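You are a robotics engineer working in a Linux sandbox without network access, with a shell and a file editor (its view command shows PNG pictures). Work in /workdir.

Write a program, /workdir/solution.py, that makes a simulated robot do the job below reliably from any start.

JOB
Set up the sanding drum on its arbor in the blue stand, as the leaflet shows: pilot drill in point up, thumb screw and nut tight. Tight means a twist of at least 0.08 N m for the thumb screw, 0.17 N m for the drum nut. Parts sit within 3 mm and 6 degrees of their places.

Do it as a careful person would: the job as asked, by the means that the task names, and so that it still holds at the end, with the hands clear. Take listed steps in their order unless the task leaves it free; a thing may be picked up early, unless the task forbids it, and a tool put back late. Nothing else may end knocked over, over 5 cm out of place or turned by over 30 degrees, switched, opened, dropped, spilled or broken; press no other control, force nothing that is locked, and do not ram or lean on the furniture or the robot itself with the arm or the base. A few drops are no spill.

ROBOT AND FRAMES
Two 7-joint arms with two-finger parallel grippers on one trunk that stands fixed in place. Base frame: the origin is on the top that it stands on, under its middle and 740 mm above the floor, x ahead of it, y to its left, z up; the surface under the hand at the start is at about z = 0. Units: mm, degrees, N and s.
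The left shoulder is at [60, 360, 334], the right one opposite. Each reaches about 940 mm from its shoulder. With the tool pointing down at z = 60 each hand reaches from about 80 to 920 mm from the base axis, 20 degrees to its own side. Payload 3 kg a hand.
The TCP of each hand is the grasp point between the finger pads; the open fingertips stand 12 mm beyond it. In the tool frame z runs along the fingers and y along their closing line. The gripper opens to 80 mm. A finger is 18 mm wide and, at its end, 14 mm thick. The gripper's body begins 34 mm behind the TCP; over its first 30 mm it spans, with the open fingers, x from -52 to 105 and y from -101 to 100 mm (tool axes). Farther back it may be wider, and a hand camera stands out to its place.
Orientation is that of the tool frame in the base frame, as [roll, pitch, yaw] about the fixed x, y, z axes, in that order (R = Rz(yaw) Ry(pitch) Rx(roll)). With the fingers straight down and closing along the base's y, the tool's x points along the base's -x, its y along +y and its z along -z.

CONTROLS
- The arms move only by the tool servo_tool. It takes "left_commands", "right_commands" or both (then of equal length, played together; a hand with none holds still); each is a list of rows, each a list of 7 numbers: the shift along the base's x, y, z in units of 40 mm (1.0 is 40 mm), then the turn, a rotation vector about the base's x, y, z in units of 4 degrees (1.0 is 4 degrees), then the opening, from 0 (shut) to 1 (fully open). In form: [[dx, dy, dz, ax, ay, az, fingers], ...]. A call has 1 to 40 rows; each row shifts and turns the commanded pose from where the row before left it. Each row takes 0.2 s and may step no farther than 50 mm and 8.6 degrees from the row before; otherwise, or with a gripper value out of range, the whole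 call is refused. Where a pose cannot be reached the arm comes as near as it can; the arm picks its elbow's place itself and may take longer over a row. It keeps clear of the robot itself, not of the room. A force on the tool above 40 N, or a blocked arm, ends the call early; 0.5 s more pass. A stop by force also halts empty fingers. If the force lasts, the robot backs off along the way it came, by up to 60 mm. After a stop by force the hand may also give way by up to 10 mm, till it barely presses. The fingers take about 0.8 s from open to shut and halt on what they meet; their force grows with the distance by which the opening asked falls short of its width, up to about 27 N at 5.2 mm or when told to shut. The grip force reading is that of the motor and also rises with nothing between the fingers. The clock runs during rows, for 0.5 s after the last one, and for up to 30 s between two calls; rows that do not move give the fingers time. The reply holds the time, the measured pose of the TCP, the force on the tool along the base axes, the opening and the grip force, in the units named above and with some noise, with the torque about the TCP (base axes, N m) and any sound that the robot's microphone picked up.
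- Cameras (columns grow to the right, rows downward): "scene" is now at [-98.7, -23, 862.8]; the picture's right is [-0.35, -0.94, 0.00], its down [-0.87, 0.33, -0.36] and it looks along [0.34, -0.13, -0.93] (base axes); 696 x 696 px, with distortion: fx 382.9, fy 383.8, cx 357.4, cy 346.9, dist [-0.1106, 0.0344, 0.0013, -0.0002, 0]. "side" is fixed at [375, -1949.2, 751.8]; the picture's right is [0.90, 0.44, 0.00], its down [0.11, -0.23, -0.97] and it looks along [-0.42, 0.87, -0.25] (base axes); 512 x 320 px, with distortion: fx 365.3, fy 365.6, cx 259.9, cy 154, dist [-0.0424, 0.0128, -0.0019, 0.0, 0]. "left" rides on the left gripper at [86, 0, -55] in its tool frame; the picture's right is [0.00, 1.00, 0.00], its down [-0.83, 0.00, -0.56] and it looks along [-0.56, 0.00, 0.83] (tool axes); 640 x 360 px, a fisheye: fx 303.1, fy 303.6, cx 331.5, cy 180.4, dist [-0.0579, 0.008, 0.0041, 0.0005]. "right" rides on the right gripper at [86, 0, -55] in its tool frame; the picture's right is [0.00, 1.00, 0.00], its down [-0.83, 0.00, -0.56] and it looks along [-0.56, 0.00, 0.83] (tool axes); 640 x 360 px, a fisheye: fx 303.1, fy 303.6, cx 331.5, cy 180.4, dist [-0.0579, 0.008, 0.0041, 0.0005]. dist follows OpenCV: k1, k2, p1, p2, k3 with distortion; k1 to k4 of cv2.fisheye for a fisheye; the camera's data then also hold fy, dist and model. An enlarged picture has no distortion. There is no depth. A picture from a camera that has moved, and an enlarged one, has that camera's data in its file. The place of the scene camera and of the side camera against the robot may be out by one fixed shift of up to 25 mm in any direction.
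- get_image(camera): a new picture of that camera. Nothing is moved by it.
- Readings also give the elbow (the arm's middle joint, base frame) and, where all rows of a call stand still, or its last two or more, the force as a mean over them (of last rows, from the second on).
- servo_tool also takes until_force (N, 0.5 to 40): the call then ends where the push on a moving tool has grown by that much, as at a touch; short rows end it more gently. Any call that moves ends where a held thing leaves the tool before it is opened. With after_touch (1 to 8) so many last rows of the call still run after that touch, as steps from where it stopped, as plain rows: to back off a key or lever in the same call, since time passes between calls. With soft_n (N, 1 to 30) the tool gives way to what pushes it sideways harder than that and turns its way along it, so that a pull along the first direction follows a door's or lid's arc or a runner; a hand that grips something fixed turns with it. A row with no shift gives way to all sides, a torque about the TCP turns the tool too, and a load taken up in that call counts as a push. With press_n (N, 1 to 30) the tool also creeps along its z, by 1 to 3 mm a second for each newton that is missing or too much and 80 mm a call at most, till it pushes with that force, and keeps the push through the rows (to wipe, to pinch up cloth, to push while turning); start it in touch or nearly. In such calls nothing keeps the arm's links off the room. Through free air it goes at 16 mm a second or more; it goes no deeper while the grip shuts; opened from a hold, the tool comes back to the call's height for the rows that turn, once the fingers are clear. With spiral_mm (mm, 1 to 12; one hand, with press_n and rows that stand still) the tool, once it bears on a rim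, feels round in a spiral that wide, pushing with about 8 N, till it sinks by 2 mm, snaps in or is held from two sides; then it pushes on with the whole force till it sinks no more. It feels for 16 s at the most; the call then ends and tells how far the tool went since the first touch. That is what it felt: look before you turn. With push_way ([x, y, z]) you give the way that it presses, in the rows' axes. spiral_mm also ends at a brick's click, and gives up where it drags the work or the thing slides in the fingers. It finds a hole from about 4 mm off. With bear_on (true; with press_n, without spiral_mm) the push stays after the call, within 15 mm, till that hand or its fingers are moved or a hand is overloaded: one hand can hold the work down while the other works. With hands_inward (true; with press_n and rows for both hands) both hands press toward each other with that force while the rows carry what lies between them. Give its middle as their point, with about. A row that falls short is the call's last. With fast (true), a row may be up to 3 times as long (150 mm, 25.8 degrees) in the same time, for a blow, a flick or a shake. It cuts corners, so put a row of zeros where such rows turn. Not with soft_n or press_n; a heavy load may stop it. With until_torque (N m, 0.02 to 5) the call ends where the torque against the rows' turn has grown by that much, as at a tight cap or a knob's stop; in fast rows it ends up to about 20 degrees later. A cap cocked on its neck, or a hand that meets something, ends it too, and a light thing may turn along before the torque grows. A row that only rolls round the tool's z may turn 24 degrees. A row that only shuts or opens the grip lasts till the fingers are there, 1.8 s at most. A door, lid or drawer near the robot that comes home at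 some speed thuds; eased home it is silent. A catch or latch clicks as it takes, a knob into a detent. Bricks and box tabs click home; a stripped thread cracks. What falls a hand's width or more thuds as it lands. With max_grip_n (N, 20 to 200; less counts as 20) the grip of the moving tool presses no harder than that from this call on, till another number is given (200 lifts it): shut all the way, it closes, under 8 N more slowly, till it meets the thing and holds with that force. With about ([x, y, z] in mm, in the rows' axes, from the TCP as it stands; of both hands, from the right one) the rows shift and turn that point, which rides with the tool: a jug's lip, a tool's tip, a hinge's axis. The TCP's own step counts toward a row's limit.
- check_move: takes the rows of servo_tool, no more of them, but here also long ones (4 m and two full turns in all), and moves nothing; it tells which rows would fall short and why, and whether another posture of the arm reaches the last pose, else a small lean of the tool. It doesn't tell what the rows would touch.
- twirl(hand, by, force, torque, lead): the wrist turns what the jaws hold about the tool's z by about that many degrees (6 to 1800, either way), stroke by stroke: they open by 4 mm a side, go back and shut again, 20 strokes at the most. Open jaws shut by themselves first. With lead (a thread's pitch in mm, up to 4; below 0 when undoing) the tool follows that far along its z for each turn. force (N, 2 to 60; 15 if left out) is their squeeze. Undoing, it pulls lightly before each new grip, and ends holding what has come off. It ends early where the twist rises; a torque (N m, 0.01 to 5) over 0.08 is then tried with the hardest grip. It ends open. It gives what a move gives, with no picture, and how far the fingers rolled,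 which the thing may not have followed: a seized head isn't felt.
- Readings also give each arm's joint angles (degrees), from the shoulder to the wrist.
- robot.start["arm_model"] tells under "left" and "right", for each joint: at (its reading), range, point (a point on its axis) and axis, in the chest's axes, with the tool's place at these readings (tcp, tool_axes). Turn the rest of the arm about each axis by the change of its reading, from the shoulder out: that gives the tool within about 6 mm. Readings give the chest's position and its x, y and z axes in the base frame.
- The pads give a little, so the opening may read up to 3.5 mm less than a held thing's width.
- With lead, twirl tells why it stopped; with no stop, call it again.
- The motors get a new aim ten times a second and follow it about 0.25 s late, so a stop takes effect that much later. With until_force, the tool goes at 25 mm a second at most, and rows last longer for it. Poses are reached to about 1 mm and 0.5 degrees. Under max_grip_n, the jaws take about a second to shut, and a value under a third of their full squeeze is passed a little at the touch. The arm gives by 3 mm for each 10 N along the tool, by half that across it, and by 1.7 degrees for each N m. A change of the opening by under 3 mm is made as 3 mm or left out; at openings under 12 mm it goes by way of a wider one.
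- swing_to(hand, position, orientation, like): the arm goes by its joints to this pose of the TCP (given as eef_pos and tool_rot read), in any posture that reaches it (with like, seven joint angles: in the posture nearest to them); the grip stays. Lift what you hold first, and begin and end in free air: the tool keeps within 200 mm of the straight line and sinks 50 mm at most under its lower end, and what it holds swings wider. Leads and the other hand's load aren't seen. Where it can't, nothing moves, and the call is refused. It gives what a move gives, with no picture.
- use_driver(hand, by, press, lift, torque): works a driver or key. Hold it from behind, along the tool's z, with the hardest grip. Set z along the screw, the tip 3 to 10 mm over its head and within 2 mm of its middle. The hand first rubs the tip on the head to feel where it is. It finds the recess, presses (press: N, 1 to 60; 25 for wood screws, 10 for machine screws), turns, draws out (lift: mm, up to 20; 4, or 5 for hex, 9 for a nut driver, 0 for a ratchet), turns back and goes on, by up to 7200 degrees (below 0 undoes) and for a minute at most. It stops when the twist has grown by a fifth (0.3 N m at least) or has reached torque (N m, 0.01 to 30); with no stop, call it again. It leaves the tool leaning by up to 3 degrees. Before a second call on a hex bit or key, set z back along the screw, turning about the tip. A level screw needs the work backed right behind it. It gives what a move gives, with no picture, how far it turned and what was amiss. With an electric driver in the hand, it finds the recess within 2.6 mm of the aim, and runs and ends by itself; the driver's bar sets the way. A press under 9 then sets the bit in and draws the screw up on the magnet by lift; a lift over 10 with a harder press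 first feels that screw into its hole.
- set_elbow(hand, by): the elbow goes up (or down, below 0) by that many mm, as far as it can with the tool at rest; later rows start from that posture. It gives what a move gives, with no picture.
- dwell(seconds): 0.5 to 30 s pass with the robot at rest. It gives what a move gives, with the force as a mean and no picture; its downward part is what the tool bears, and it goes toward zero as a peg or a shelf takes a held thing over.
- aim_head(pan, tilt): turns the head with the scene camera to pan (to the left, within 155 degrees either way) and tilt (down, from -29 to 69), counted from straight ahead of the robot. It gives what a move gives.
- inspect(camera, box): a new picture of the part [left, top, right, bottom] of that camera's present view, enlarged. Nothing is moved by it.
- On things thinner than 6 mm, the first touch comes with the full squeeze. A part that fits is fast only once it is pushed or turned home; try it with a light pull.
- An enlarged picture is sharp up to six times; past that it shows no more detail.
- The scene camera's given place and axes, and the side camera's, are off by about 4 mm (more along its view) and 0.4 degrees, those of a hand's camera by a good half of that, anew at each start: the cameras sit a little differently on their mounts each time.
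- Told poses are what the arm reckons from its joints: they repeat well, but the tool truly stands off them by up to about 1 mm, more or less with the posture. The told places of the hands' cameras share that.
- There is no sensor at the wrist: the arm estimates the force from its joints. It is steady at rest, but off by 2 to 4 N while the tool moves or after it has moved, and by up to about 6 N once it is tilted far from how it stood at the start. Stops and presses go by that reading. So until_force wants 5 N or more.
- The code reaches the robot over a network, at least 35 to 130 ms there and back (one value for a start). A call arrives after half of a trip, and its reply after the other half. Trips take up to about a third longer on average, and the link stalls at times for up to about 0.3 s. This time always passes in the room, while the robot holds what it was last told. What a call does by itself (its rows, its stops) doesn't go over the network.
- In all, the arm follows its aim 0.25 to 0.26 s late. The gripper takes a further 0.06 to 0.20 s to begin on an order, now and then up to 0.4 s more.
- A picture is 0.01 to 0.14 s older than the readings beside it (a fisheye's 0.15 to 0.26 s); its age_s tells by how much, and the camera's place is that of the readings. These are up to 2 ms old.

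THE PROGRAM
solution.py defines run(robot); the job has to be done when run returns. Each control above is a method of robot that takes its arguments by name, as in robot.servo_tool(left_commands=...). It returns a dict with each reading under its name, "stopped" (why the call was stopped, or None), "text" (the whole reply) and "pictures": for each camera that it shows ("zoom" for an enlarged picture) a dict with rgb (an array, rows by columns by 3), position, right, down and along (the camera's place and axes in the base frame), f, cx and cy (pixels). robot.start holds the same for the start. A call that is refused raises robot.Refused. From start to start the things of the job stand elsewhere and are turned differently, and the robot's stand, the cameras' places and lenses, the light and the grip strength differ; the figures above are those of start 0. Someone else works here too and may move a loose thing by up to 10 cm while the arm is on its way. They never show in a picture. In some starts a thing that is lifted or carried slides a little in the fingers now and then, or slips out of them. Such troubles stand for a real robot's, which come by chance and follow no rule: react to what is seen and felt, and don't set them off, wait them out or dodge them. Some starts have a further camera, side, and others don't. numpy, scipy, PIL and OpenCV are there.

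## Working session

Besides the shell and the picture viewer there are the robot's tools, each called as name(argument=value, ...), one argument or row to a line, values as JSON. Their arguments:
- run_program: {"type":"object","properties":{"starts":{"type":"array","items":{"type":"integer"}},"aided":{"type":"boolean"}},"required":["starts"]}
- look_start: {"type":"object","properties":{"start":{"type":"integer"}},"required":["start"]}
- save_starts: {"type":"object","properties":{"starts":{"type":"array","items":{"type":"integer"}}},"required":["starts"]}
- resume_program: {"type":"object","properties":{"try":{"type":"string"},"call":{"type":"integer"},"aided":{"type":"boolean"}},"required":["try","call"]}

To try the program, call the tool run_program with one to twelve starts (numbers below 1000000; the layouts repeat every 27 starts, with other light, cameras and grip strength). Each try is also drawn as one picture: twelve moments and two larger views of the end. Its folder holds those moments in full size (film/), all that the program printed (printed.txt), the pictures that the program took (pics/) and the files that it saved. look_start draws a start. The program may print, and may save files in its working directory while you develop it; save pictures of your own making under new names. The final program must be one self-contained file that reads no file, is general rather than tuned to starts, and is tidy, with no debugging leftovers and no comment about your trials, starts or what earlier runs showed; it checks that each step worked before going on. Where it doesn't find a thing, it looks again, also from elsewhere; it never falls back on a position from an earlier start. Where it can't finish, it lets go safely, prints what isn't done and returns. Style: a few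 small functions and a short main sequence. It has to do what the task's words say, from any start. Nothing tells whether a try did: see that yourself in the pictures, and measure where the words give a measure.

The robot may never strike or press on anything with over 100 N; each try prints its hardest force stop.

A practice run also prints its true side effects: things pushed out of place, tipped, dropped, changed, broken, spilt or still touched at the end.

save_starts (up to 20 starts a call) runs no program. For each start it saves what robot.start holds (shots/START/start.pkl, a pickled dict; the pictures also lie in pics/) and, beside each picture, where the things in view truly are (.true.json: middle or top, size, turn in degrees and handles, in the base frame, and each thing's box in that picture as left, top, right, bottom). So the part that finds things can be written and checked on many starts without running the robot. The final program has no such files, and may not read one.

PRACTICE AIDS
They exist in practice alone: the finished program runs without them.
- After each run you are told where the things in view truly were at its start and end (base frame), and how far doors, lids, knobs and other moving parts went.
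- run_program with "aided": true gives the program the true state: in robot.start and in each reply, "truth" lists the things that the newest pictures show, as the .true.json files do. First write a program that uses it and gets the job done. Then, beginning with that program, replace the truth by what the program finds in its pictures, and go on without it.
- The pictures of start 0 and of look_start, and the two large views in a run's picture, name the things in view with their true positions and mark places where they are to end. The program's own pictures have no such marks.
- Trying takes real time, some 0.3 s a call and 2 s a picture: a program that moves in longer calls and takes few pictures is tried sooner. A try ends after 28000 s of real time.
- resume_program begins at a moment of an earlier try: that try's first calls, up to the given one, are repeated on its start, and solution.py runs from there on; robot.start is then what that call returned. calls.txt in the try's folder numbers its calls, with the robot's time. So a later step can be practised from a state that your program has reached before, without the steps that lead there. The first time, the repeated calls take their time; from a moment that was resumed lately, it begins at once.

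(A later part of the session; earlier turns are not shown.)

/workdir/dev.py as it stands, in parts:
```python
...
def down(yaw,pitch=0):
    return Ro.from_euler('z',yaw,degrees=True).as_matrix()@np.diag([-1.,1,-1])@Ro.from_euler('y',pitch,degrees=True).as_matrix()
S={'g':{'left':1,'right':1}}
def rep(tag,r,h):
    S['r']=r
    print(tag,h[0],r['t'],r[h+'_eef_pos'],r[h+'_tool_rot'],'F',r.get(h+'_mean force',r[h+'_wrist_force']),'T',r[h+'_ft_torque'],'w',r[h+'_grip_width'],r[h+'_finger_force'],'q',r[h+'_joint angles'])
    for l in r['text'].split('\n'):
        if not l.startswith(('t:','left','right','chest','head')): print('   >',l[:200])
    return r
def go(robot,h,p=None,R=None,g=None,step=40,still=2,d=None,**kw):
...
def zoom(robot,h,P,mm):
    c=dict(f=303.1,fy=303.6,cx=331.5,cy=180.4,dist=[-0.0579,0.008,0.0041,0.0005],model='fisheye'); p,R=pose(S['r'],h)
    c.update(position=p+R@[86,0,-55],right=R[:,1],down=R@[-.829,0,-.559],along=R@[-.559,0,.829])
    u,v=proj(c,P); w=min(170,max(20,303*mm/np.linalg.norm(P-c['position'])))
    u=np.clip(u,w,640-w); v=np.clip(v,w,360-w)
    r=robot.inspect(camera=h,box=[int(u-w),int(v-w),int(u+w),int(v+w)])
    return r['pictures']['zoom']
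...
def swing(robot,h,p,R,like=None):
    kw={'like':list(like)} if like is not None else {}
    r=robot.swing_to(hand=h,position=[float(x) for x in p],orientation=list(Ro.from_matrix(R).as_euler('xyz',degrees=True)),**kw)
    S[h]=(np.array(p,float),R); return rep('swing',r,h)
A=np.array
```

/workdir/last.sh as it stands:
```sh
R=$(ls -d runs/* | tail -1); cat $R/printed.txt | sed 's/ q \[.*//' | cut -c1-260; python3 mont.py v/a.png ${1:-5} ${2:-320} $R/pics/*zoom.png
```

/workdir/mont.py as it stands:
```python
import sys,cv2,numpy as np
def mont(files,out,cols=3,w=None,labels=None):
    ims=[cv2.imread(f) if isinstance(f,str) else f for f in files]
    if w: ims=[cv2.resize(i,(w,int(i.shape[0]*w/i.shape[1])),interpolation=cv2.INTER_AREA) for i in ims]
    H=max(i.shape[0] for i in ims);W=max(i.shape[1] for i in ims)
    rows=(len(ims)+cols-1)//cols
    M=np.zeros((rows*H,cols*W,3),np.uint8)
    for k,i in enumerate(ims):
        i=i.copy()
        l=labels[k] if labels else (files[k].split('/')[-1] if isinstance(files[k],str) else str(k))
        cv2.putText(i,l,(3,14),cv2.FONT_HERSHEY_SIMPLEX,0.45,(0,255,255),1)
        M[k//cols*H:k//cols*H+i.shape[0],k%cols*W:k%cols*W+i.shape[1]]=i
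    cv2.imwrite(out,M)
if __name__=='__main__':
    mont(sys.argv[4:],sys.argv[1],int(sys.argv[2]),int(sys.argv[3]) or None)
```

View /workdir/v/a.png

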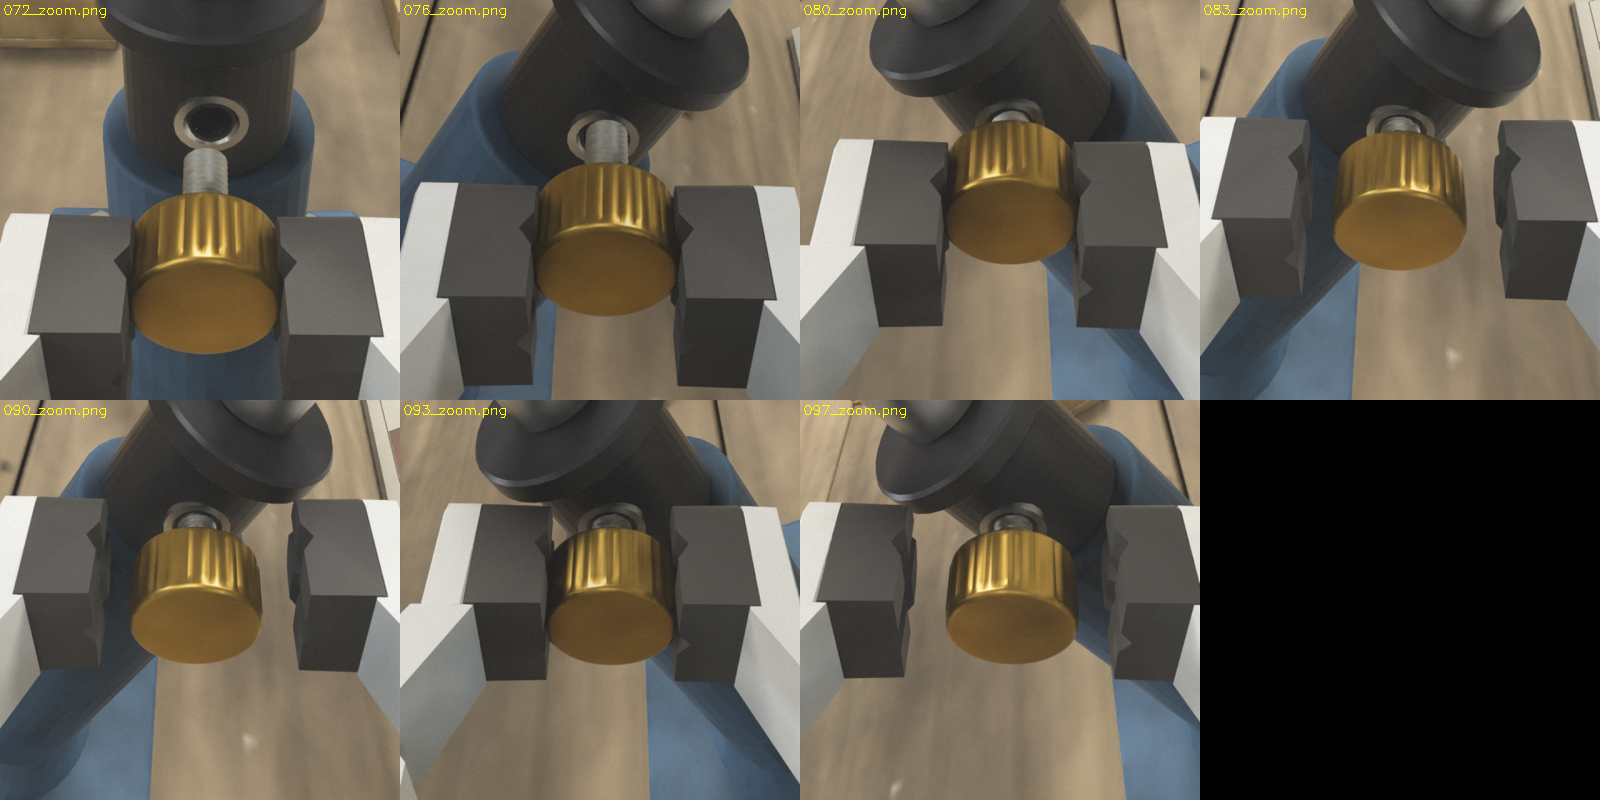

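```bash
cd /workdir
tail -3 runs/009_start0/calls.txt; cat > solution.py <<'EOF'
import sys; sys.path.insert(0,'/workdir')
from dev import *
def roll(a): return down(-90,90)@Ro.from_euler('z',a,degrees=True).as_matrix()
def run(robot):
    S['r']=robot.start
    h='right'; S['g'][h]=0.35
    go(robot,h,d=[0,-10,0])
    S[h]=None
    for i in range(22):
        go(robot,h,[355.3,-166.5,98],roll(-35),still=0)
        r=rep('twirl',robot.twirl(hand=h,by=70,force=15,torque=0.15,lead=1),h); S[h]=None
        if i%4==0: zoom(robot,h,A([355,-155,98]),25)
        if 'rolled: 7' not in r['text'] and 'rolled: 69' not in r['text']: print(r['text'],r); break
    zoom(robot,h,A([355,-155,98]),25)
EOF
```

```text
73 140.0 s twirl
74 145.5 s twirl
75 145.6 s inspect
```

resume_program(
  try="009_start0",
  call=75,
)

```text
start 0: the program ran to its end; ended at 371 s after 50 calls; force stops 0; side effects: none; picture: runs/010_start0/film.png
truly, at the start (base frame, mm): sanding arbor middle [303.0, -89.0, 55.0], turned -177.0 degrees; pilot drill middle [305.0, 60.0, 59.0], turned 90.0 degrees; wide washer middle [394.0, 79.0, 2.0], turned 88.0 degrees; rubber ring middle [296.0, -218.0, 6.0], turned 103.0 degrees; rubber ring middle [267.0, -367.0, 6.0], turned -67.0 degrees; rubber ring middle [440.0, -320.0, 6.0], turned -71.0 degrees; sanding sleeve middle [197.0, -221.0, 18.0], turned -137.0 degrees; brass washer middle [159.0, 123.0, 2.0], turned -140.0 degrees; thumb screw middle [305.0, 10.0, 34.0], turned 90.0 degrees; drum nut middle [411.0, -397.0, 6.0], turned 86.0 degrees; leaflet middle [595.0, -138.0, 133.0], turned -94.0 degrees; spur plate middle [442.0, 290.0, 14.0], turned -90.0 degrees
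truly, at the end (base frame, mm): sanding arbor middle [355.0, -135.0, 110.0], turned -91.0 degrees; pilot drill middle [356.0, -135.0, 144.0], turned 119.0 degrees; wide washer middle [394.0, 79.0, 2.0], turned 88.0 degrees; rubber ring middle [296.0, -218.0, 6.0], turned 103.0 degrees; rubber ring middle [267.0, -367.0, 6.0], turned -67.0 degrees; rubber ring middle [440.0, -320.0, 6.0], turned -71.0 degrees; sanding sleeve middle [197.0, -221.0, 18.0], turned -137.0 degrees; brass washer middle [159.0, 123.0, 2.0], turned -140.0 degrees; thumb screw middle [355.0, -150.0, 97.0], turned -1.0 degrees; drum nut middle [411.0, -397.0, 6.0], turned 86.0 degrees; leaflet middle [595.0, -138.0, 133.0], turned -94.0 degrees
, 56.0, 31.9]
left_elbow: [0.8, 346.0, 655.2]
right_eef_pos: [355.3, -165.8, 98.7]
right_tool_rot: [83.6, -87.5, -173.8]
right_wrist_force: [-1.0, 2.1, 1.4]
right_mean force: [-0.96, 2.11, 1.43]
right_ft_torque: [0.0, 0.08, -0.23]
right_grip_width: 28.0
right_finger_force: 0.1
right_joint angles: [-18.0, 29.6, 13.8, 152.8, 84.4, 83.4, -3.6]
right_elbow: [281.0, -411.1, 568.9]
chest position: [0.1, -0.2, 333.8]
chest axes: [[1.0, 0.0, 0.0], [0.0, 1.0, 0.0], [0.0, 0.0, 1.0]]
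head pan, tilt: [-20.5, 68.8]
fingers rolled: 30.0
strokes: 2
stopped: the twist at the wrist rose to the torque asked for {'stopped': 'the twist at the wrist rose to the torque asked for', 'text': 't: 370.8\nleft_eef_pos: [199.9, -60.0, 300.1]\nleft_tool_rot: [179.9, 0.0, 150.3]\nleft_wrist_force: [-1.8, 0.8, -0.7]\nleft_mean force: [-1.82, 0.8, -0.72]\nleft_ft_torque: [-0.04, -0.2, 0.05]\nleft_grip_width: 79.9\nleft_finger_force: 0.0\nleft_joint angles: [36.2, -19.2, 34.2, 140.7, 12.8, 56.0, 31.9]\nleft_elbow: [0.8, 346.0, 655.2]\nright_eef_pos: [355.3, -165.8, 98.7]\nright_tool_rot: [83.6, -87.5, -173.8]\nright_wrist_force: [-1.0, 2.1, 1.4]\nright_mean force: [-0.96, 2.11, 1.43]\nright_ft_torque: [0.0, 0.08, -0.23]\nright_grip_width: 28.0\nright_finger_force: 0.1\nright_joint angles: [-18.0, 29.6, 13.8, 152.8, 84.4, 83.4, -3.6]\nright_elbow: [281.0, -411.1, 568.9]\nchest position: [0.1, -0.2, 333.8]\nchest axes: [[1.0, 0.0, 0.0], [0.0, 1.0, 0.0], [0.0, 0.0, 1.0]]\nhead pan, tilt: [-20.5, 68.8]\nfingers rolled: 30.0\nstrokes: 2\nstopped: the twist at the wrist rose to the torque asked for', 't': 370.8, 'left_eef_pos': [199.9, -60.0, 300.1], 'left_tool_rot': [179.9, 0.0, 150.3], 'left_wrist_force': [-1.8, 0.8, -0.7], 'left_mean force': [-1.82, 0.8, -0.72], 'left_ft_torque': [-0.04, -0.2, 0.05], 'left_grip_width': 79.9, 'left_finger_force': 0.0, 'left_joint angles': [36.2, -19.2, 34.2, 140.7, 12.8, 56.0, 31.9], 'left_elbow': [0.8, 346.0, 655.2], 'right_eef_pos': [355.3, -165.8, 98.7], 'right_tool_rot': [83.6, -87.5, -173.8], 'right_wrist_force': [-1.0, 2.1, 1.4], 'right_mean force': [-0.96, 2.11, 1.43], 'right_ft_torque': [0.0, 0.08, -0.23], 'right_grip_width': 28.0, 'right_finger_force': 0.1, 'right_joint angles': [-18.0, 29.6, 13.8, 152.8, 84.4, 83.4, -3.6], 'right_elbow':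 [281.0, -411.1, 568.9], 'chest position': [0.1, -0.2, 333.8], 'chest axes': [[1.0, 0.0, 0.0], [0.0, 1.0, 0.0], [0.0, 0.0, 1.0]], 'head pan, tilt': [-20.5, 68.8], 'fingers rolled': 30.0, 'strokes': 2, 'pictures': {}}
```

```bash
cd /workdir; sh last.sh 4 400 | cut -c1-170 | grep -v strokes
```

```text
go [ 356.5 -173.3   99.2]  r 146.8 [356.2, -172.6, 99.0] [-90.4, -50.0, 0.7] F [-0.33, 1.56, 1.58] T [-0.12, 0.1, -0.18] w 28.6 0.2
go [ 355.3 -166.5   98. ]  r 149.4 [354.5, -166.9, 98.4] [89.4, -55.1, -179.3] F [0.3, 2.7, 1.6] T [-0.03, 0.06, -0.11] w 28.6 0.1
twirl r 157.3 [356.3, -167.0, 97.7] [-89.6, -54.9, -0.3] F [-0.36, 1.93, 1.32] T [-0.01, 0.0, -0.11] w 28.1 0.0
   > fingers rolled: 70.0
go [ 355.3 -166.5   98. ]  r 159.8 [355.3, -166.1, 97.8] [89.7, -54.9, -179.7] F [-0.1, 1.2, 2.0] T [-0.02, 0.03, -0.16] w 28.1 0.0
twirl r 167.3 [355.5, -166.0, 97.8] [-90.3, -55.0, 0.3] F [-0.03, 2.31, 0.49] T [0.04, 0.0, -0.07] w 28.1 0.1
   > fingers rolled: 70.0
go [ 355.3 -166.5   98. ]  r 169.8 [355.8, -167.4, 98.3] [89.9, -54.8, 180.0] F [0.3, 1.2, 2.1] T [-0.03, 0.11, -0.08] w 28.1 0.0
twirl r 177.1 [356.4, -167.1, 97.4] [-90.0, -55.3, 0.1] F [-0.88, 1.9, 1.77] T [-0.07, 0.13, -0.24] w 28.3 0.1
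   > fingers rolled: 70.0
go [ 355.3 -166.5   98. ]  r 179.4 [355.5, -166.1, 98.4] [90.1, -55.0, -179.9] F [-1.4, 1.7, 1.5] T [-0.1, 0.09, -0.25] w 28.3 0.0
twirl r 186.9 [355.6, -165.3, 98.3] [-90.2, -54.6, 0.4] F [-0.05, 2.3, 1.03] T [-0.01, 0.02, -0.19] w 28.0 0.0
   > fingers rolled: 70.0
go [ 355.3 -166.5   98. ]  r 189.3 [355.4, -166.4, 98.5] [89.2, -54.8, -179.1] F [-1.2, 2.3, 0.6] T [0.02, 0.13, -0.29] w 28.0 0.0
twirl r 196.9 [356.2, -166.6, 98.4] [-89.6, -55.2, -0.2] F [0.48, 2.23, 1.25] T [-0.2, 0.06, -0.16] w 28.1 0.1
   > fingers rolled: 70.0
go [ 355.3 -166.5   98. ]  r 199.3 [355.4, -166.3, 98.8] [89.8, -54.7, -179.6] F [0.7, 3.5, 1.4] T [0.06, 0.07, -0.03] w 28.1 0.0
twirl r 206.9 [356.5, -166.4, 98.6] [-89.6, -55.3, -0.1] F [-1.6, 1.34, 1.47] T [-0.11, 0.13, -0.38] w 28.1 0.1
   > fingers rolled: 70.0
go [ 355.3 -166.5   98. ]  r 209.2 [356.2, -165.8, 97.5] [89.4, -55.2, -180.0] F [0.9, 2.0, 1.5] T [-0.16, 0.15, -0.09] w 28.1 0.1
twirl r 217.0 [356.5, -166.1, 98.0] [-89.8, -54.6, -0.4] F [0.18, 1.87, 0.8] T [-0.09, -0.04, -0.07] w 28.1 0.1
   > fingers rolled: 70.0
go [ 355.3 -166.5   98. ]  r 219.3 [355.6, -166.0, 97.8] [90.2, -54.9, 179.7] F [-0.7, 3.3, 1.8] T [-0.05, 0.01, -0.24] w 28.1 0.0
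twirl r 226.9 [355.1, -165.4, 98.6] [-89.9, -55.2, -0.2] F [0.02, 2.95, 0.96] T [-0.11, 0.01, -0.21] w 28.1 0.1
   > fingers rolled: 70.0
go [ 355.3 -166.5   98. ]  r 229.3 [355.7, -166.6, 97.8] [90.5, -55.1, 179.3] F [0.0, 2.7, 2.4] T [-0.15, 0.09, -0.17] w 28.1 0.0
twirl r 236.8 [355.7, -166.7, 96.9] [-90.5, -54.9, 0.4] F [-0.02, 2.24, 1.67] T [-0.14, 0.09, -0.13] w 28.1 0.0
   > fingers rolled: 70.0
go [ 355.3 -166.5   98. ]  r 239.3 [356.1, -167.0, 98.5] [89.8, -54.7, -179.9] F [-0.2, 2.8, 1.1] T [-0.03, 0.05, -0.05] w 28.1 0.0
twirl r 246.5 [356.1, -167.2, 98.3] [-90.1, -54.9, 0.1] F [0.07, 1.36, 1.44] T [-0.03, 0.01, -0.05] w 28.1 0.1
   > fingers rolled: 70.0
go [ 355.3 -166.5   98. ]  r 248.9 [355.0, -165.8, 98.1] [89.9, -54.6, 180.0] F [-0.9, 2.6, 1.3] T [-0.11, 0.0, -0.29] w 28.1 0.0
twirl r 256.1 [355.9, -165.8, 97.9] [-90.2, -55.0, 0.2] F [-0.81, 2.38, 0.79] T [0.04, 0.07, -0.24] w 28.1 0.0
   > fingers rolled: 70.0
go [ 355.3 -166.5   98. ]  r 258.5 [354.8, -166.4, 97.6] [89.8, -54.9, -179.8] F [0.2, 1.4, 0.9] T [0.01, 0.03, -0.15] w 28.1 0.1
twirl r 265.7 [356.1, -166.4, 97.3] [-90.0, -55.1, 0.0] F [-0.29, 2.64, 1.99] T [-0.12, 0.02, -0.18] w 28.1 0.0
   > fingers rolled: 70.0
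go [ 355.3 -166.5   98. ]  r 268.1 [354.5, -166.1, 99.4] [90.4, -54.8, 179.5] F [0.1, 1.8, 1.2] T [-0.07, 0.1, -0.26] w 28.1 0.0
twirl r 276.8 [356.9, -166.3, 98.9] [-90.4, -55.0, 0.3] F [0.53, 2.2, 1.28] T [-0.12, 0.11, -0.02] w 28.1 0.1
   > fingers rolled: 70.0
go [ 355.3 -166.5   98. ]  r 279.4 [355.4, -166.4, 98.1] [90.1, -54.9, -179.9] F [-1.1, 2.9, 1.5] T [0.04, 0.05, -0.21] w 28.1 0.1
twirl r 288.1 [356.8, -166.6, 98.1] [-90.2, -55.2, 0.2] F [0.57, 2.11, 1.69] T [-0.16, 0.05, -0.13] w 28.0 0.0
   > fingers rolled: 70.0
go [ 355.3 -166.5   98. ]  r 290.5 [355.1, -166.1, 98.3] [89.6, -55.0, -179.7] F [-0.2, 1.3, 1.0] T [0.01, 0.15, -0.17] w 28.0 0.0
twirl r 299.5 [356.5, -166.2, 98.4] [-90.1, -54.9, 0.0] F [-0.63, 0.97, 1.97] T [-0.21, 0.05, -0.2] w 28.0 0.0
   > fingers rolled: 70.0
go [ 355.3 -166.5   98. ]  r 301.9 [355.6, -166.2, 98.2] [90.2, -54.9, 179.8] F [-0.3, 2.4, 2.0] T [-0.2, 0.01, -0.1] w 28.0 0.0
twirl r 310.3 [356.1, -166.3, 98.3] [-90.4, -55.2, 0.5] F [-0.57, 1.62, 1.83] T [-0.16, 0.05, -0.36] w 28.0 0.0
   > fingers rolled: 70.0
go [ 355.3 -166.5   98. ]  r 312.8 [355.3, -165.7, 98.2] [89.9, -55.0, -179.9] F [1.2, 2.3, 1.3] T [-0.06, -0.03, 0.02] w 28.0 0.1
twirl r 321.6 [356.9, -165.7, 97.9] [-89.7, -54.8, -0.2] F [-0.88, 1.7, 1.31] T [-0.06, 0.11, -0.2] w 28.0 0.1
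   > fingers rolled: 70.0
go [ 355.3 -166.5   98. ]  r 324.2 [354.4, -166.6, 97.7] [90.3, -54.7, 179.8] F [0.1, 1.6, 0.9] T [-0.01, 0.11, -0.17] w 28.0 0.0
twirl r 332.6 [356.6, -166.8, 97.9] [-89.7, -55.2, -0.4] F [-0.98, 1.11, 0.78] T [-0.06, 0.06, -0.17] w 27.9 0.0
   > fingers rolled: 70.0
go [ 355.3 -166.5   98. ]  r 335.0 [355.5, -167.1, 97.9] [89.8, -54.8, 179.9] F [-0.5, 0.6, 1.0] T [-0.07, 0.09, -0.08] w 27.9 0.1
twirl r 343.4 [356.5, -167.2, 97.9] [-90.2, -55.1, 0.0] F [-0.44, 2.22, 2.63] T [-0.31, 0.05, -0.3] w 28.0 0.0
   > fingers rolled: 70.0
go [ 355.3 -166.5   98. ]  r 345.8 [355.4, -166.1, 98.0] [89.8, -55.2, -180.0] F [-1.2, 1.8, 1.1] T [-0.13, -0.01, -0.25] w 28.0 0.1
twirl r 354.6 [356.7, -166.3, 98.0] [-90.2, -54.9, 0.3] F [-1.06, 1.57, 0.95] T [-0.14, -0.02, -0.21] w 28.0 0.1
   > fingers rolled: 70.0
go [ 355.3 -166.5   98. ]  r 357.0 [355.0, -166.4, 97.8] [89.7, -55.1, -179.8] F [0.0, 2.0, 1.7] T [-0.09, 0.04, -0.15] w 28.0 0.0
twirl r 370.8 [355.3, -165.8, 98.7] [83.6, -87.5, -173.8] F [-0.96, 2.11, 1.43] T [0.0, 0.08, -0.23] w 28.0 0.1
   > fingers rolled: 30.0
   > stopped: the twist at the wrist rose to the torque asked for
t: 370.8
left_eef_pos: [199.9, -60.0, 300.1]
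left_tool_rot: [179.9, 0.0, 150.3]
left_wrist_force: [-1.8, 0.8, -0.7]
left_mean force: [-1.82, 0.8, -0.72]
left_ft_torque: [-0.04, -0.2, 0.05]
left_grip_width: 79.9
left_finger_force: 0.0
left_joint angles: [36.2, -19.2, 34.2, 140.7, 12.8, 56.0, 31.9]
left_elbow: [0.8, 346.0, 655.2]
right_eef_pos: [355.3, -165.8, 98.7]
right_tool_rot: [83.6, -87.5, -173.8]
right_wrist_force: [-1.0, 2.1, 1.4]
right_mean force: [-0.96, 2.11, 1.43]
right_ft_torque: [0.0, 0.08, -0.23]
right_grip_width: 28.0
right_finger_force: 0.1
right_joint angles: [-18.0, 29.6, 13.8, 152.8, 84.4, 83.4, -3.6]
right_elbow: [281.0, -411.1, 568.9]
chest position: [0.1, -0.2, 333.8]
chest axes: [[1.0, 0.0, 0.0], [0.0, 1.0, 0.0], [0.0, 0.0, 1.0]]
head pan, tilt: [-20.5, 68.8]
fingers rolled: 30.0
stopped: the twist at the wrist rose to the torque asked for {'stopped': 'the twist at the wrist rose to the torque asked for', 'text': 't: 370.8\nleft_eef_pos: [199.9, -
```

```bash
cd /workdir
tail -1 runs/010_start0/calls.txt; cat > solution.py <<'EOF'
import sys; sys.path.insert(0,'/workdir')
from dev import *
def run(robot):
    S['r']=robot.start
    h='right'; S['g'][h]=0.35
    go(robot,h,d=[0,-30,0]); S[h]=None
    go(robot,h,d=[0,0,150]); S[h]=None
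    swing(robot,h,[355,-220,300],down(0),[0,-30,10,155,5,55,5])
    go(robot,'left',[355,200,300],down(0))
    for P,w,zg,yaw in (([394,79],47,0.5,0),([296,-218],38,2,0),([267,-367],38,2,0),([440,-320],38,2,0)):
        go(robot,h,P+[260],down(yaw),(w+16)/80,still=0)
        go(robot,h,P+[25],still=0)
        go(robot,h,P+[5],until_force=6,step=2)
        S[h]=(A(P+[S['r']['right_eef_pos'][2]]),down(yaw))
        go(robot,h,d=[0,0,zg+0.5])
        go(robot,h,g=0,still=4,max_grip_n=20)
        zoom(robot,h,A(P+[3]),35)
        go(robot,h,P+[260],still=0)
        go(robot,h,[355,-135,250],down(0),still=0)
        go(robot,h,[355,-135,186])
        zoom(robot,h,A([355,-135,175]),35)
        go(robot,h,[355,-135,167],until_force=5,step=2)
        go(robot,h,g=(w+10)/80,still=4)
        S[h]=(A([355,-135,S['r']['right_eef_pos'][2]]),down(0))
        go(robot,h,[355,-135,240])
        zoom(robot,h,A([355,-135,140]),45)
EOF
```

```text
125 371.0 s inspect
```

resume_program(
  try="010_start0",
  call=125,
)

```text
start 0: the program ran to its end; ended at 458 s after 60 calls; force stops 3, the hardest at 40 N; side effects: none; picture: runs/011_start0/film.png
truly, at the start (base frame, mm): sanding arbor middle [303.0, -89.0, 55.0], turned -177.0 degrees; pilot drill middle [305.0, 60.0, 59.0], turned 90.0 degrees; wide washer middle [394.0, 79.0, 2.0], turned 88.0 degrees; rubber ring middle [296.0, -218.0, 6.0], turned 103.0 degrees; rubber ring middle [267.0, -367.0, 6.0], turned -67.0 degrees; rubber ring middle [440.0, -320.0, 6.0], turned -71.0 degrees; sanding sleeve middle [197.0, -221.0, 18.0], turned -137.0 degrees; brass washer middle [159.0, 123.0, 2.0], turned -140.0 degrees; thumb screw middle [305.0, 10.0, 34.0], turned 90.0 degrees; drum nut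 middle [411.0, -397.0, 6.0], turned 86.0 degrees; leaflet middle [595.0, -138.0, 133.0], turned -94.0 degrees; spur plate middle [442.0, 290.0, 14.0], turned -90.0 degrees
truly, at the end (base frame, mm): sanding arbor middle [355.0, -135.0, 110.0], turned -90.0 degrees; pilot drill middle [355.0, -135.0, 144.0], turned 120.0 degrees; wide washer middle [362.0, -5.0, 2.0], turned 84.0 degrees; rubber ring middle [355.0, -135.0, 120.0], turned 93.0 degrees; rubber ring middle [267.0, -367.0, 6.0], turned -67.0 degrees; rubber ring middle [355.0, -135.0, 132.0], turned -71.0 degrees; sanding sleeve middle [197.0, -221.0, 18.0], turned -137.0 degrees; brass washer middle [159.0, 123.0, 2.0], turned -140.0 degrees; thumb screw middle [355.0, -151.0, 97.0], turned 0.0 degrees; drum nut middle [411.0, -397.0, 6.0], turned 86.0 degrees; leaflet middle [595.0, -138.0, 133.0], turned -94.0 degrees; inner plate middle [355.0, 290.0, 14.0], turned -90.0 degrees; inner plate middle [280.0, 290.0, 14.0], turned -90.0 degrees; spur plate middle [442.0, 290.0, 14.0], turned -90.0 degrees; chain roller middle [250.0, 429.0, 13.0], turned 90.0 degrees; lock collar middle [465.0, 417.0, 6.0], turned 90.0 degrees
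 71.7, -34.1]
   > stops so far: 3, the hardest at 40 N
go [ 440. -320.   25.]  r 440.1 [440.5, -320.3, 24.3] [-179.7, -0.4, 179.9] F [0.5, 1.4, 0.6] T [-0.32, 0.11, 0.03] w 54.0 0.1 q [-92.6, -52.2, 116.0, 147.9, 86.8, 45.4, -49.9]
   > stops so far: 3, the hardest at 40 N
go [ 440. -320.    5.] {'until_force': 6} r 442.3 [440.9, -320.5, 12.9] [-179.7, -0.3, 179.9] F [-0.5, 0.2, 0.9] T [-0.12, 0.07, 0.05] w 54.0 0.0 q [-94.3, -53.5, 118.3, 146.9, 88.9, 45.1, -51.1]
   > stops so far: 3, the hardest at 40 N
   > stopped in row 8 (right hand): the force on the tool changed by as much as was asked; the commanded pose now lies on the row's line, as far along as the tool got
go [ 440.  -320.    15.4]  r 443.6 [441.0, -320.7, 15.7] [-179.7, -0.3, 179.9] F [-0.72, 1.73, 0.09] T [-0.24, 0.03, 0.1] w 54.0 0.0 q [-93.9, -53.2, 117.8, 147.2, 88.4, 45.1, -50.8]
   > stops so far: 3, the hardest at 40 N
go [ 440.  -320.    15.4] {'max_grip_n': 20} r 445.9 [441.0, -320.7, 15.5] [-179.7, -0.3, 179.9] F [-0.63, 1.8, -0.06] T [-0.25, 0.04, 0.1] w 34.0 16.3 q [-94.0, -53.2, 117.8, 147.2, 88.5, 45.1, -50.8]
   > stops so far: 3, the hardest at 40 N
go [ 440. -320.  260.]  r 448.0 [440.6, -320.3, 259.4] [-179.8, -0.4, 179.9] F [0.8, -0.2, 0.4] T [-0.03, 0.08, -0.11] w 34.0 15.7 q [-62.3, -54.3, 65.2, 149.9, 51.0, 70.7, -33.3]
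   > stops so far: 3, the hardest at 40 N
go [ 355. -135.  250.]  r 450.0 [355.2, -135.4, 249.7] [-179.8, -0.4, -180.0] F [0.8, 0.1, 1.8] T [0.06, 0.07, -0.12] w 34.0 15.6 q [-35.8, -67.1, 68.4, 151.1, 60.2, 80.1, -8.6]
   > stops so far: 3, the hardest at 40 N
go [ 355. -135.  186.]  r 451.9 [355.6, -136.8, 185.4] [-179.8, -0.4, 179.9] F [0.01, 0.54, -0.15] T [0.01, -0.05, -0.07] w 36.5 17.4 q [-37.8, -65.4, 79.1, 153.9, 69.0, 73.0, -10.7]
   > stops so far: 3, the hardest at 40 N
go [ 355. -135.  167.] {'until_force': 5} r 455.0 [355.9, -135.4, 166.8] [-179.8, -0.4, 179.9] F [0.2, -0.43, 1.06] T [0.0, 0.06, 0.13] w 36.5 17.4 q [-38.9, -64.5, 82.6, 154.1, 71.6, 70.7, -11.3]
   > stops so far: 3, the hardest at 40 N
go [ 355. -135.  167.]  r 456.8 [355.9, -135.4, 166.8] [-179.8, -0.4, 179.9] F [0.17, -0.46, 1.18] T [0.01, 0.06, 0.13] w 47.6 0.0 q [-38.9, -64.5, 82.6, 154.1, 71.6, 70.7, -11.3]
   > stops so far: 3, the hardest at 40 N
go [ 355. -135.  240.]  r 458.2 [355.7, -135.8, 240.1] [-179.8, -0.4, 179.9] F [-0.18, 0.74, 0.72] T [-0.14, 0.06, -0.24] w 47.6 0.0 q [-35.9, -66.6, 69.8, 151.7, 61.2, 78.9, -8.7]
   > stops so far: 3, the hardest at 40 N
```

```bash
cd /workdir; sh last.sh 5 320 | grep -A1 -E "until|max_grip" | grep -v '^--' | sed 's/ T \[[^]]*\]//' | cut -c1-150
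```

```text
go [394.  79.   5.] {'until_force': 6} r 385.4 [394.0, 78.7, 12.0] [-179.7, -0.1, -180.0] F [0.7, 0.1, 1.4] w 62.9 0.1
   > stops so far: 1, the hardest at 40 N
go [394.  79.  13.] {'max_grip_n': 20} r 390.5 [394.1, 78.8, 12.8] [-179.6, -0.1, -180.0] F [-0.01, 0.33, 1.5] w 0.1 0.0
   > stops so far: 1, the hardest at 40 N
go [ 355. -135.  167.] {'until_force': 5} r 396.2 [355.9, -133.1, 210.9] [-180.0, 0.2, -179.9] F [-0.1, -1.0, 1.3] w 0.1 0.2
   > stops so far: 2, the hardest at 40 N
go [ 296. -218.    5.] {'until_force': 6} r 405.6 [295.7, -216.3, 12.6] [-180.0, 0.2, -179.9] F [-0.6, 0.1, 4.5] w 53.8 0.0
   > stops so far: 2, the hardest at 40 N
go [ 296.  -218.    15.1] {'max_grip_n': 20} r 409.2 [295.9, -216.6, 14.7] [179.9, 0.2, -179.9] F [0.78, 0.03, 0.78] w 34.0 15.6
   > stops so far: 2, the hardest at 40 N
go [ 355. -135.  167.] {'until_force': 5} r 416.5 [354.7, -133.5, 177.8] [179.9, 0.2, -179.9] F [0.0, 0.2, 2.1] w 36.5 16.8
   > stops so far: 2, the hardest at 40 N
go [ 267. -367.    5.] {'until_force': 6} r 423.4 [277.7, -336.4, 257.3] [179.9, 0.1, -179.9] F [1.0, 0.8, 0.6] w 53.6 0.2
   > stops so far: 2, the hardest at 40 N
go [ 277.6 -336.5  259.3] {'max_grip_n': 20} r 427.9 [277.6, -336.5, 259.1] [179.9, 0.1, -179.9] F [-0.17, -0.82, 0.37] w 0.0 8.5
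   > stops so far: 2, the hardest at 40 N
go [ 355. -135.  167.] {'until_force': 5} r 433.0 [356.0, -135.7, 211.4] [-179.7, -0.4, 180.0] F [-0.2, 0.2, 2.2] w 0.0 0.1
   > stops so far: 3, the hardest at 40 N
go [ 440. -320.    5.] {'until_force': 6} r 442.3 [440.9, -320.5, 12.9] [-179.7, -0.3, 179.9] F [-0.5, 0.2, 0.9] w 54.0 0.0
   > stops so far: 3, the hardest at 40 N
go [ 440.  -320.    15.4] {'max_grip_n': 20} r 445.9 [441.0, -320.7, 15.5] [-179.7, -0.3, 179.9] F [-0.63, 1.8, -0.06] w 34.0 16.3
   > stops so far: 3, the hardest at 40 N
go [ 355. -135.  167.] {'until_force': 5} r 455.0 [355.9, -135.4, 166.8] [-179.8, -0.4, 179.9] F [0.2, -0.43, 1.06] w 36.5 17.4
   > stops so far: 3, the hardest at 40 N
```

View /workdir/v/a.png

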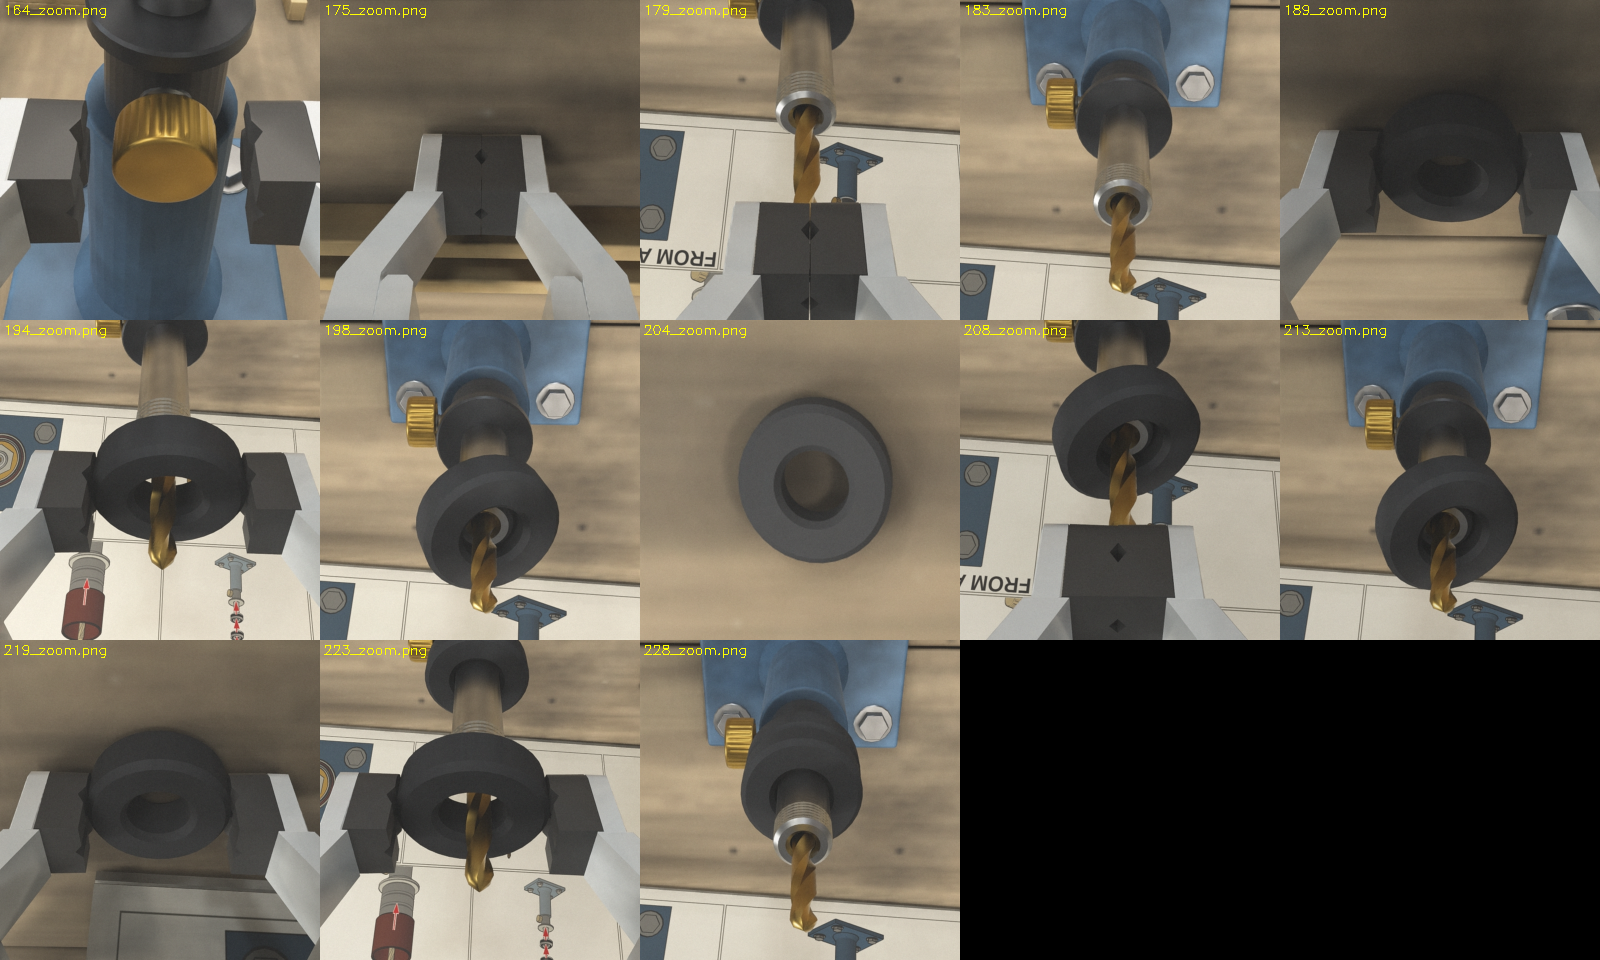

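```bash
cd /workdir; sh last.sh 5 320 | head -14 | grep -v "stops so" | cut -c1-230;  sh last.sh 5 320 | grep -A3 -E "^go . 355. -135.  186" | sed -n 5,9p | cut -c1-200
```

```text
go [ 355.3 -196.    98.8]  r 372.2 [355.2, -195.7, 98.4] [83.5, -87.5, -173.7] F [-0.51, 1.48, 1.48] T [-0.03, 0.06, -0.21] w 28.0 0.2
go [ 355.2 -195.7  248.4]  r 374.0 [354.9, -195.5, 248.9] [83.5, -87.5, -173.7] F [-0.24, 2.19, 1.82] T [-0.07, 0.06, -0.24] w 28.0 0.1
swing r 376.4 [354.8, -219.5, 300.0] [-180.0, 0.2, -179.8] F [0.0, 0.0, -0.5] T [-0.15, -0.04, -0.13] w 28.0 0.0
go [355. 200. 300.]  l 379.0 [354.7, 200.5, 300.4] [179.8, 0.1, -180.0] F [-0.11, 0.21, 0.46] T [-0.04, -0.01, 0.23] w 79.9 0.1
go [394.  79. 260.]  r 381.1 [383.3, 3.0, 269.8] [-179.9, -0.2, -180.0] F [0.2, -0.1, -0.5] T [0.06, -0.03, -0.05] w 63.0 0.0
   > stopped in row 8 (left hand): the force on the tool passed its limit at 40 N (the readings are from after the stop) (hand on the other arm); the commanded pose is now the measured one
go [394.  79.  25.]  r 383.1 [393.7, 78.7, 25.2] [-179.6, -0.2, 180.0] F [0.0, 0.9, 0.1] T [-0.12, -0.04, -0.05] w 63.0 0.0
go [394.  79.   5.] {'until_force': 6} r 385.4 [394.0, 78.7, 12.0] [-179.7, -0.1, -180.0] F [0.7, 0.1, 1.4] T [-0.06, 0.08, -0.09] w 62.9 0.1
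   > stopped in row 9 (right hand): the force on the tool changed by as much as was asked; the commanded pose now lies on the row's line, as far along as the tool got
go [394.  79.  13.]  r 386.7 [394.1, 78.8, 13.1] [-179.6, -0.1, -180.0] F [0.08, 0.35, 1.49] T [0.02, 0.02, -0.04] w 63.0 0.1
--
go [ 355. -135.  186.]  r 414.4 [354.4, -133.7, 186.0] [179.9, 0.2, -179.9] F [0.22, -0.13, 0.62] T [-0.06, 0.06, 0.02] w 36.5 17.1
   > stops so far: 2, the hardest at 40 N
go [ 355. -135.  167.] {'until_force': 5} r 416.5 [354.7, -133.5, 177.8] [179.9, 0.2, -179.9] F [0.0, 0.2, 2.1] T [-0.02, 0.06, -0.05] w 36.5 16.8
   > stops so far: 2, the hardest at 40 N
```

```bash
cd /workdir
cat > solution.py <<'EOF'
import sys; sys.path.insert(0,'/workdir')
from dev import *
def where(robot,h,name,P):
    T=[t for t in robot.get_image(camera=h)['truth'] if t['name']==name]
    t=min(T,key=lambda t:np.linalg.norm(A(t['centre'][:2])-P)); return t['centre'][:2],t['yaw']
def run(robot):
    S['r']=robot.start
    go(robot,'right',d=[0,0,60],g=0.4);S['right']=None
    for h,name,P,w,zg,yaw in (('left','wide washer',[394,79],47,0.3,0),('right','rubber ring',[296,-218],38,2,0),('left','rubber ring',[267,-367],38,2,-45),('right','rubber ring',[440,-320],38,2,0),
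         ('left','sanding sleeve',[197,-221],43,28,-45),('left','brass washer',[159,123],34,0.3,0),('right','drum nut',[411,-397],24,2,-4)):
        o='left' if h=='right' else 'right'
        if S.get('h')!=h:
            sg=1 if o=='left' else -1
            swing(robot,o,[200,sg*700,450],down(sg*60),[-60,-20,0,130,0,60,0])
            swing(robot,h,[355,-sg*50-50,300],down(0),[30,-20,10,140,0,55,30])
        S['h']=h
        go(robot,h,P+[260],down(yaw),(w+16)/80,still=0)
        go(robot,h,P+[70],still=0)
        P,_=where(robot,h,name,A(P))
        if zg<5:
            go(robot,h,P+[20],still=0)
            go(robot,h,P+[5],until_force=5,step=2)
            S[h]=(A(P+[S['r'][h+'_eef_pos'][2]]),down(yaw))
            go(robot,h,d=[0,0,zg+0.5])
        else: go(robot,h,P+[12+zg])
        go(robot,h,g=0,still=4,max_grip_n=20 if 'ring' in name or 'sleeve' in name else 200)
        go(robot,h,P+[260],still=0)
        zoom(robot,h,A(P+[250]),35)
        go(robot,h,[355,-135,250],down(-45),still=0)
        go(robot,h,[355,-135,186+(zg if zg>5 else 0)])
        zoom(robot,h,A([355,-135,175]),35)
        r=go(robot,h,[355,-135,167.5],until_force=8,step=2)
        if 'nut' in name: break
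        if r['stopped']:
            go(robot,h,press_n=6,spiral_mm=3,still=2)
        go(robot,h,g=(w+10)/80,still=4)
        S[h]=(A([355,-135,S['r'][h+'_eef_pos'][2]]),down(-45))
        go(robot,h,[355,-135,280])
        zoom(robot,h,A([355,-135,140]),45)
    zoom(robot,h,A([355,-135,165]),35)
    print('.'*1500)
EOF
```

```text
(no output)
```

resume_program(
  try="007_start0",
  call=40,
  aided=true,
)

```text
start 0: the program ran to its end; ended at 317 s after 124 calls; force stops 2, the hardest at 44 N; side effects: sa nut is still touched; picture: runs/012_start0/film.png
truly, at the start (base frame, mm): sanding arbor middle [303.0, -89.0, 55.0], turned -177.0 degrees; pilot drill middle [305.0, 60.0, 59.0], turned 90.0 degrees; wide washer middle [394.0, 79.0, 2.0], turned 88.0 degrees; rubber ring middle [296.0, -218.0, 6.0], turned 103.0 degrees; rubber ring middle [267.0, -367.0, 6.0], turned -67.0 degrees; rubber ring middle [440.0, -320.0, 6.0], turned -71.0 degrees; sanding sleeve middle [197.0, -221.0, 18.0], turned -137.0 degrees; brass washer middle [159.0, 123.0, 2.0], turned -140.0 degrees; thumb screw middle [305.0, 10.0, 34.0], turned 90.0 degrees; drum nut middle [411.0, -397.0, 6.0], turned 86.0 degrees; leaflet middle [595.0, -138.0, 133.0], turned -94.0 degrees; spur plate middle [442.0, 290.0, 14.0], turned -90.0 degrees
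truly, at the end (base frame, mm): sanding arbor middle [355.0, -135.0, 110.0], turned -86.0 degrees; pilot drill middle [355.0, -134.0, 144.0], turned 101.0 degrees; wide washer middle [362.0, -5.0, 2.0], turned 73.0 degrees; rubber ring middle [355.0, -134.0, 120.0], turned 57.0 degrees; rubber ring middle [267.0, -367.0, 6.0], turned -67.0 degrees; rubber ring middle [355.0, -135.0, 132.0], turned -112.0 degrees; sanding sleeve middle [197.0, -221.0, 18.0], turned -137.0 degrees; brass washer middle [355.0, -135.0, 140.0], turned 175.0 degrees; thumb screw middle [305.0, 10.0, 34.0], turned 90.0 degrees; drum nut middle [355.0, -135.0, 167.0], turned 45.0 degrees; leaflet middle [595.0, -138.0, 133.0], turned -94.0 degrees; pin link middle [265.0, 760.0, 29.0], turned -90.0 degrees; chain roller middle [250.0, 621.0, 13.0], turned 90.0 degrees
176.0] F [0.5, -0.1, 0.2] T [-0.02, 0.09, -0.21] w 23.5 27.1 q [7.7, -30.1, -14.3, 159.2, -9.2, 50.5, 5.2]
   > stops so far: 2, the hardest at 44 N
go [ 355. -135.  250.]  r 313.2 [355.0, -134.8, 250.0] [-179.9, 0.0, 135.3] F [-0.1, -0.3, 1.7] T [-0.01, -0.23, 0.04] w 23.5 26.6 q [18.2, -25.8, 20.0, 156.7, 11.5, 48.4, 73.3]
   > stops so far: 2, the hardest at 44 N
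go [ 355. -135.  186.]  r 314.6 [354.9, -135.3, 185.9] [-179.9, -0.1, 134.8] F [0.27, 0.59, -0.04] T [-0.1, -0.01, -0.04] w 23.5 26.9 q [16.9, -16.4, 22.3, 160.3, 10.7, 35.6, 74.8]
   > stops so far: 2, the hardest at 44 N
go [ 355.  -135.   167.5] {'until_force': 8} r 316.9 [355.6, -135.0, 176.8] [-179.9, -0.1, 134.8] F [0.0, 0.6, 1.1] T [-0.11, 0.07, -0.05] w 23.5 26.9 q [16.5, -14.8, 22.7, 160.5, 10.3, 33.8, 75.1]
   > stops so far: 2, the hardest at 44 N
   > stopped in row 8 (right hand): the force on the tool changed by as much as was asked; the commanded pose now lies on the row's line, as far along as the tool got
............................................................................................................................................................................................................................................................................................................................................................................................................................................................................................................................................................................................................................................................................................................................................................................................................................................................................................................................................................................................................................................................................................................................................................................................................................................................................................................................................................................................................................................................................................................................................................
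```

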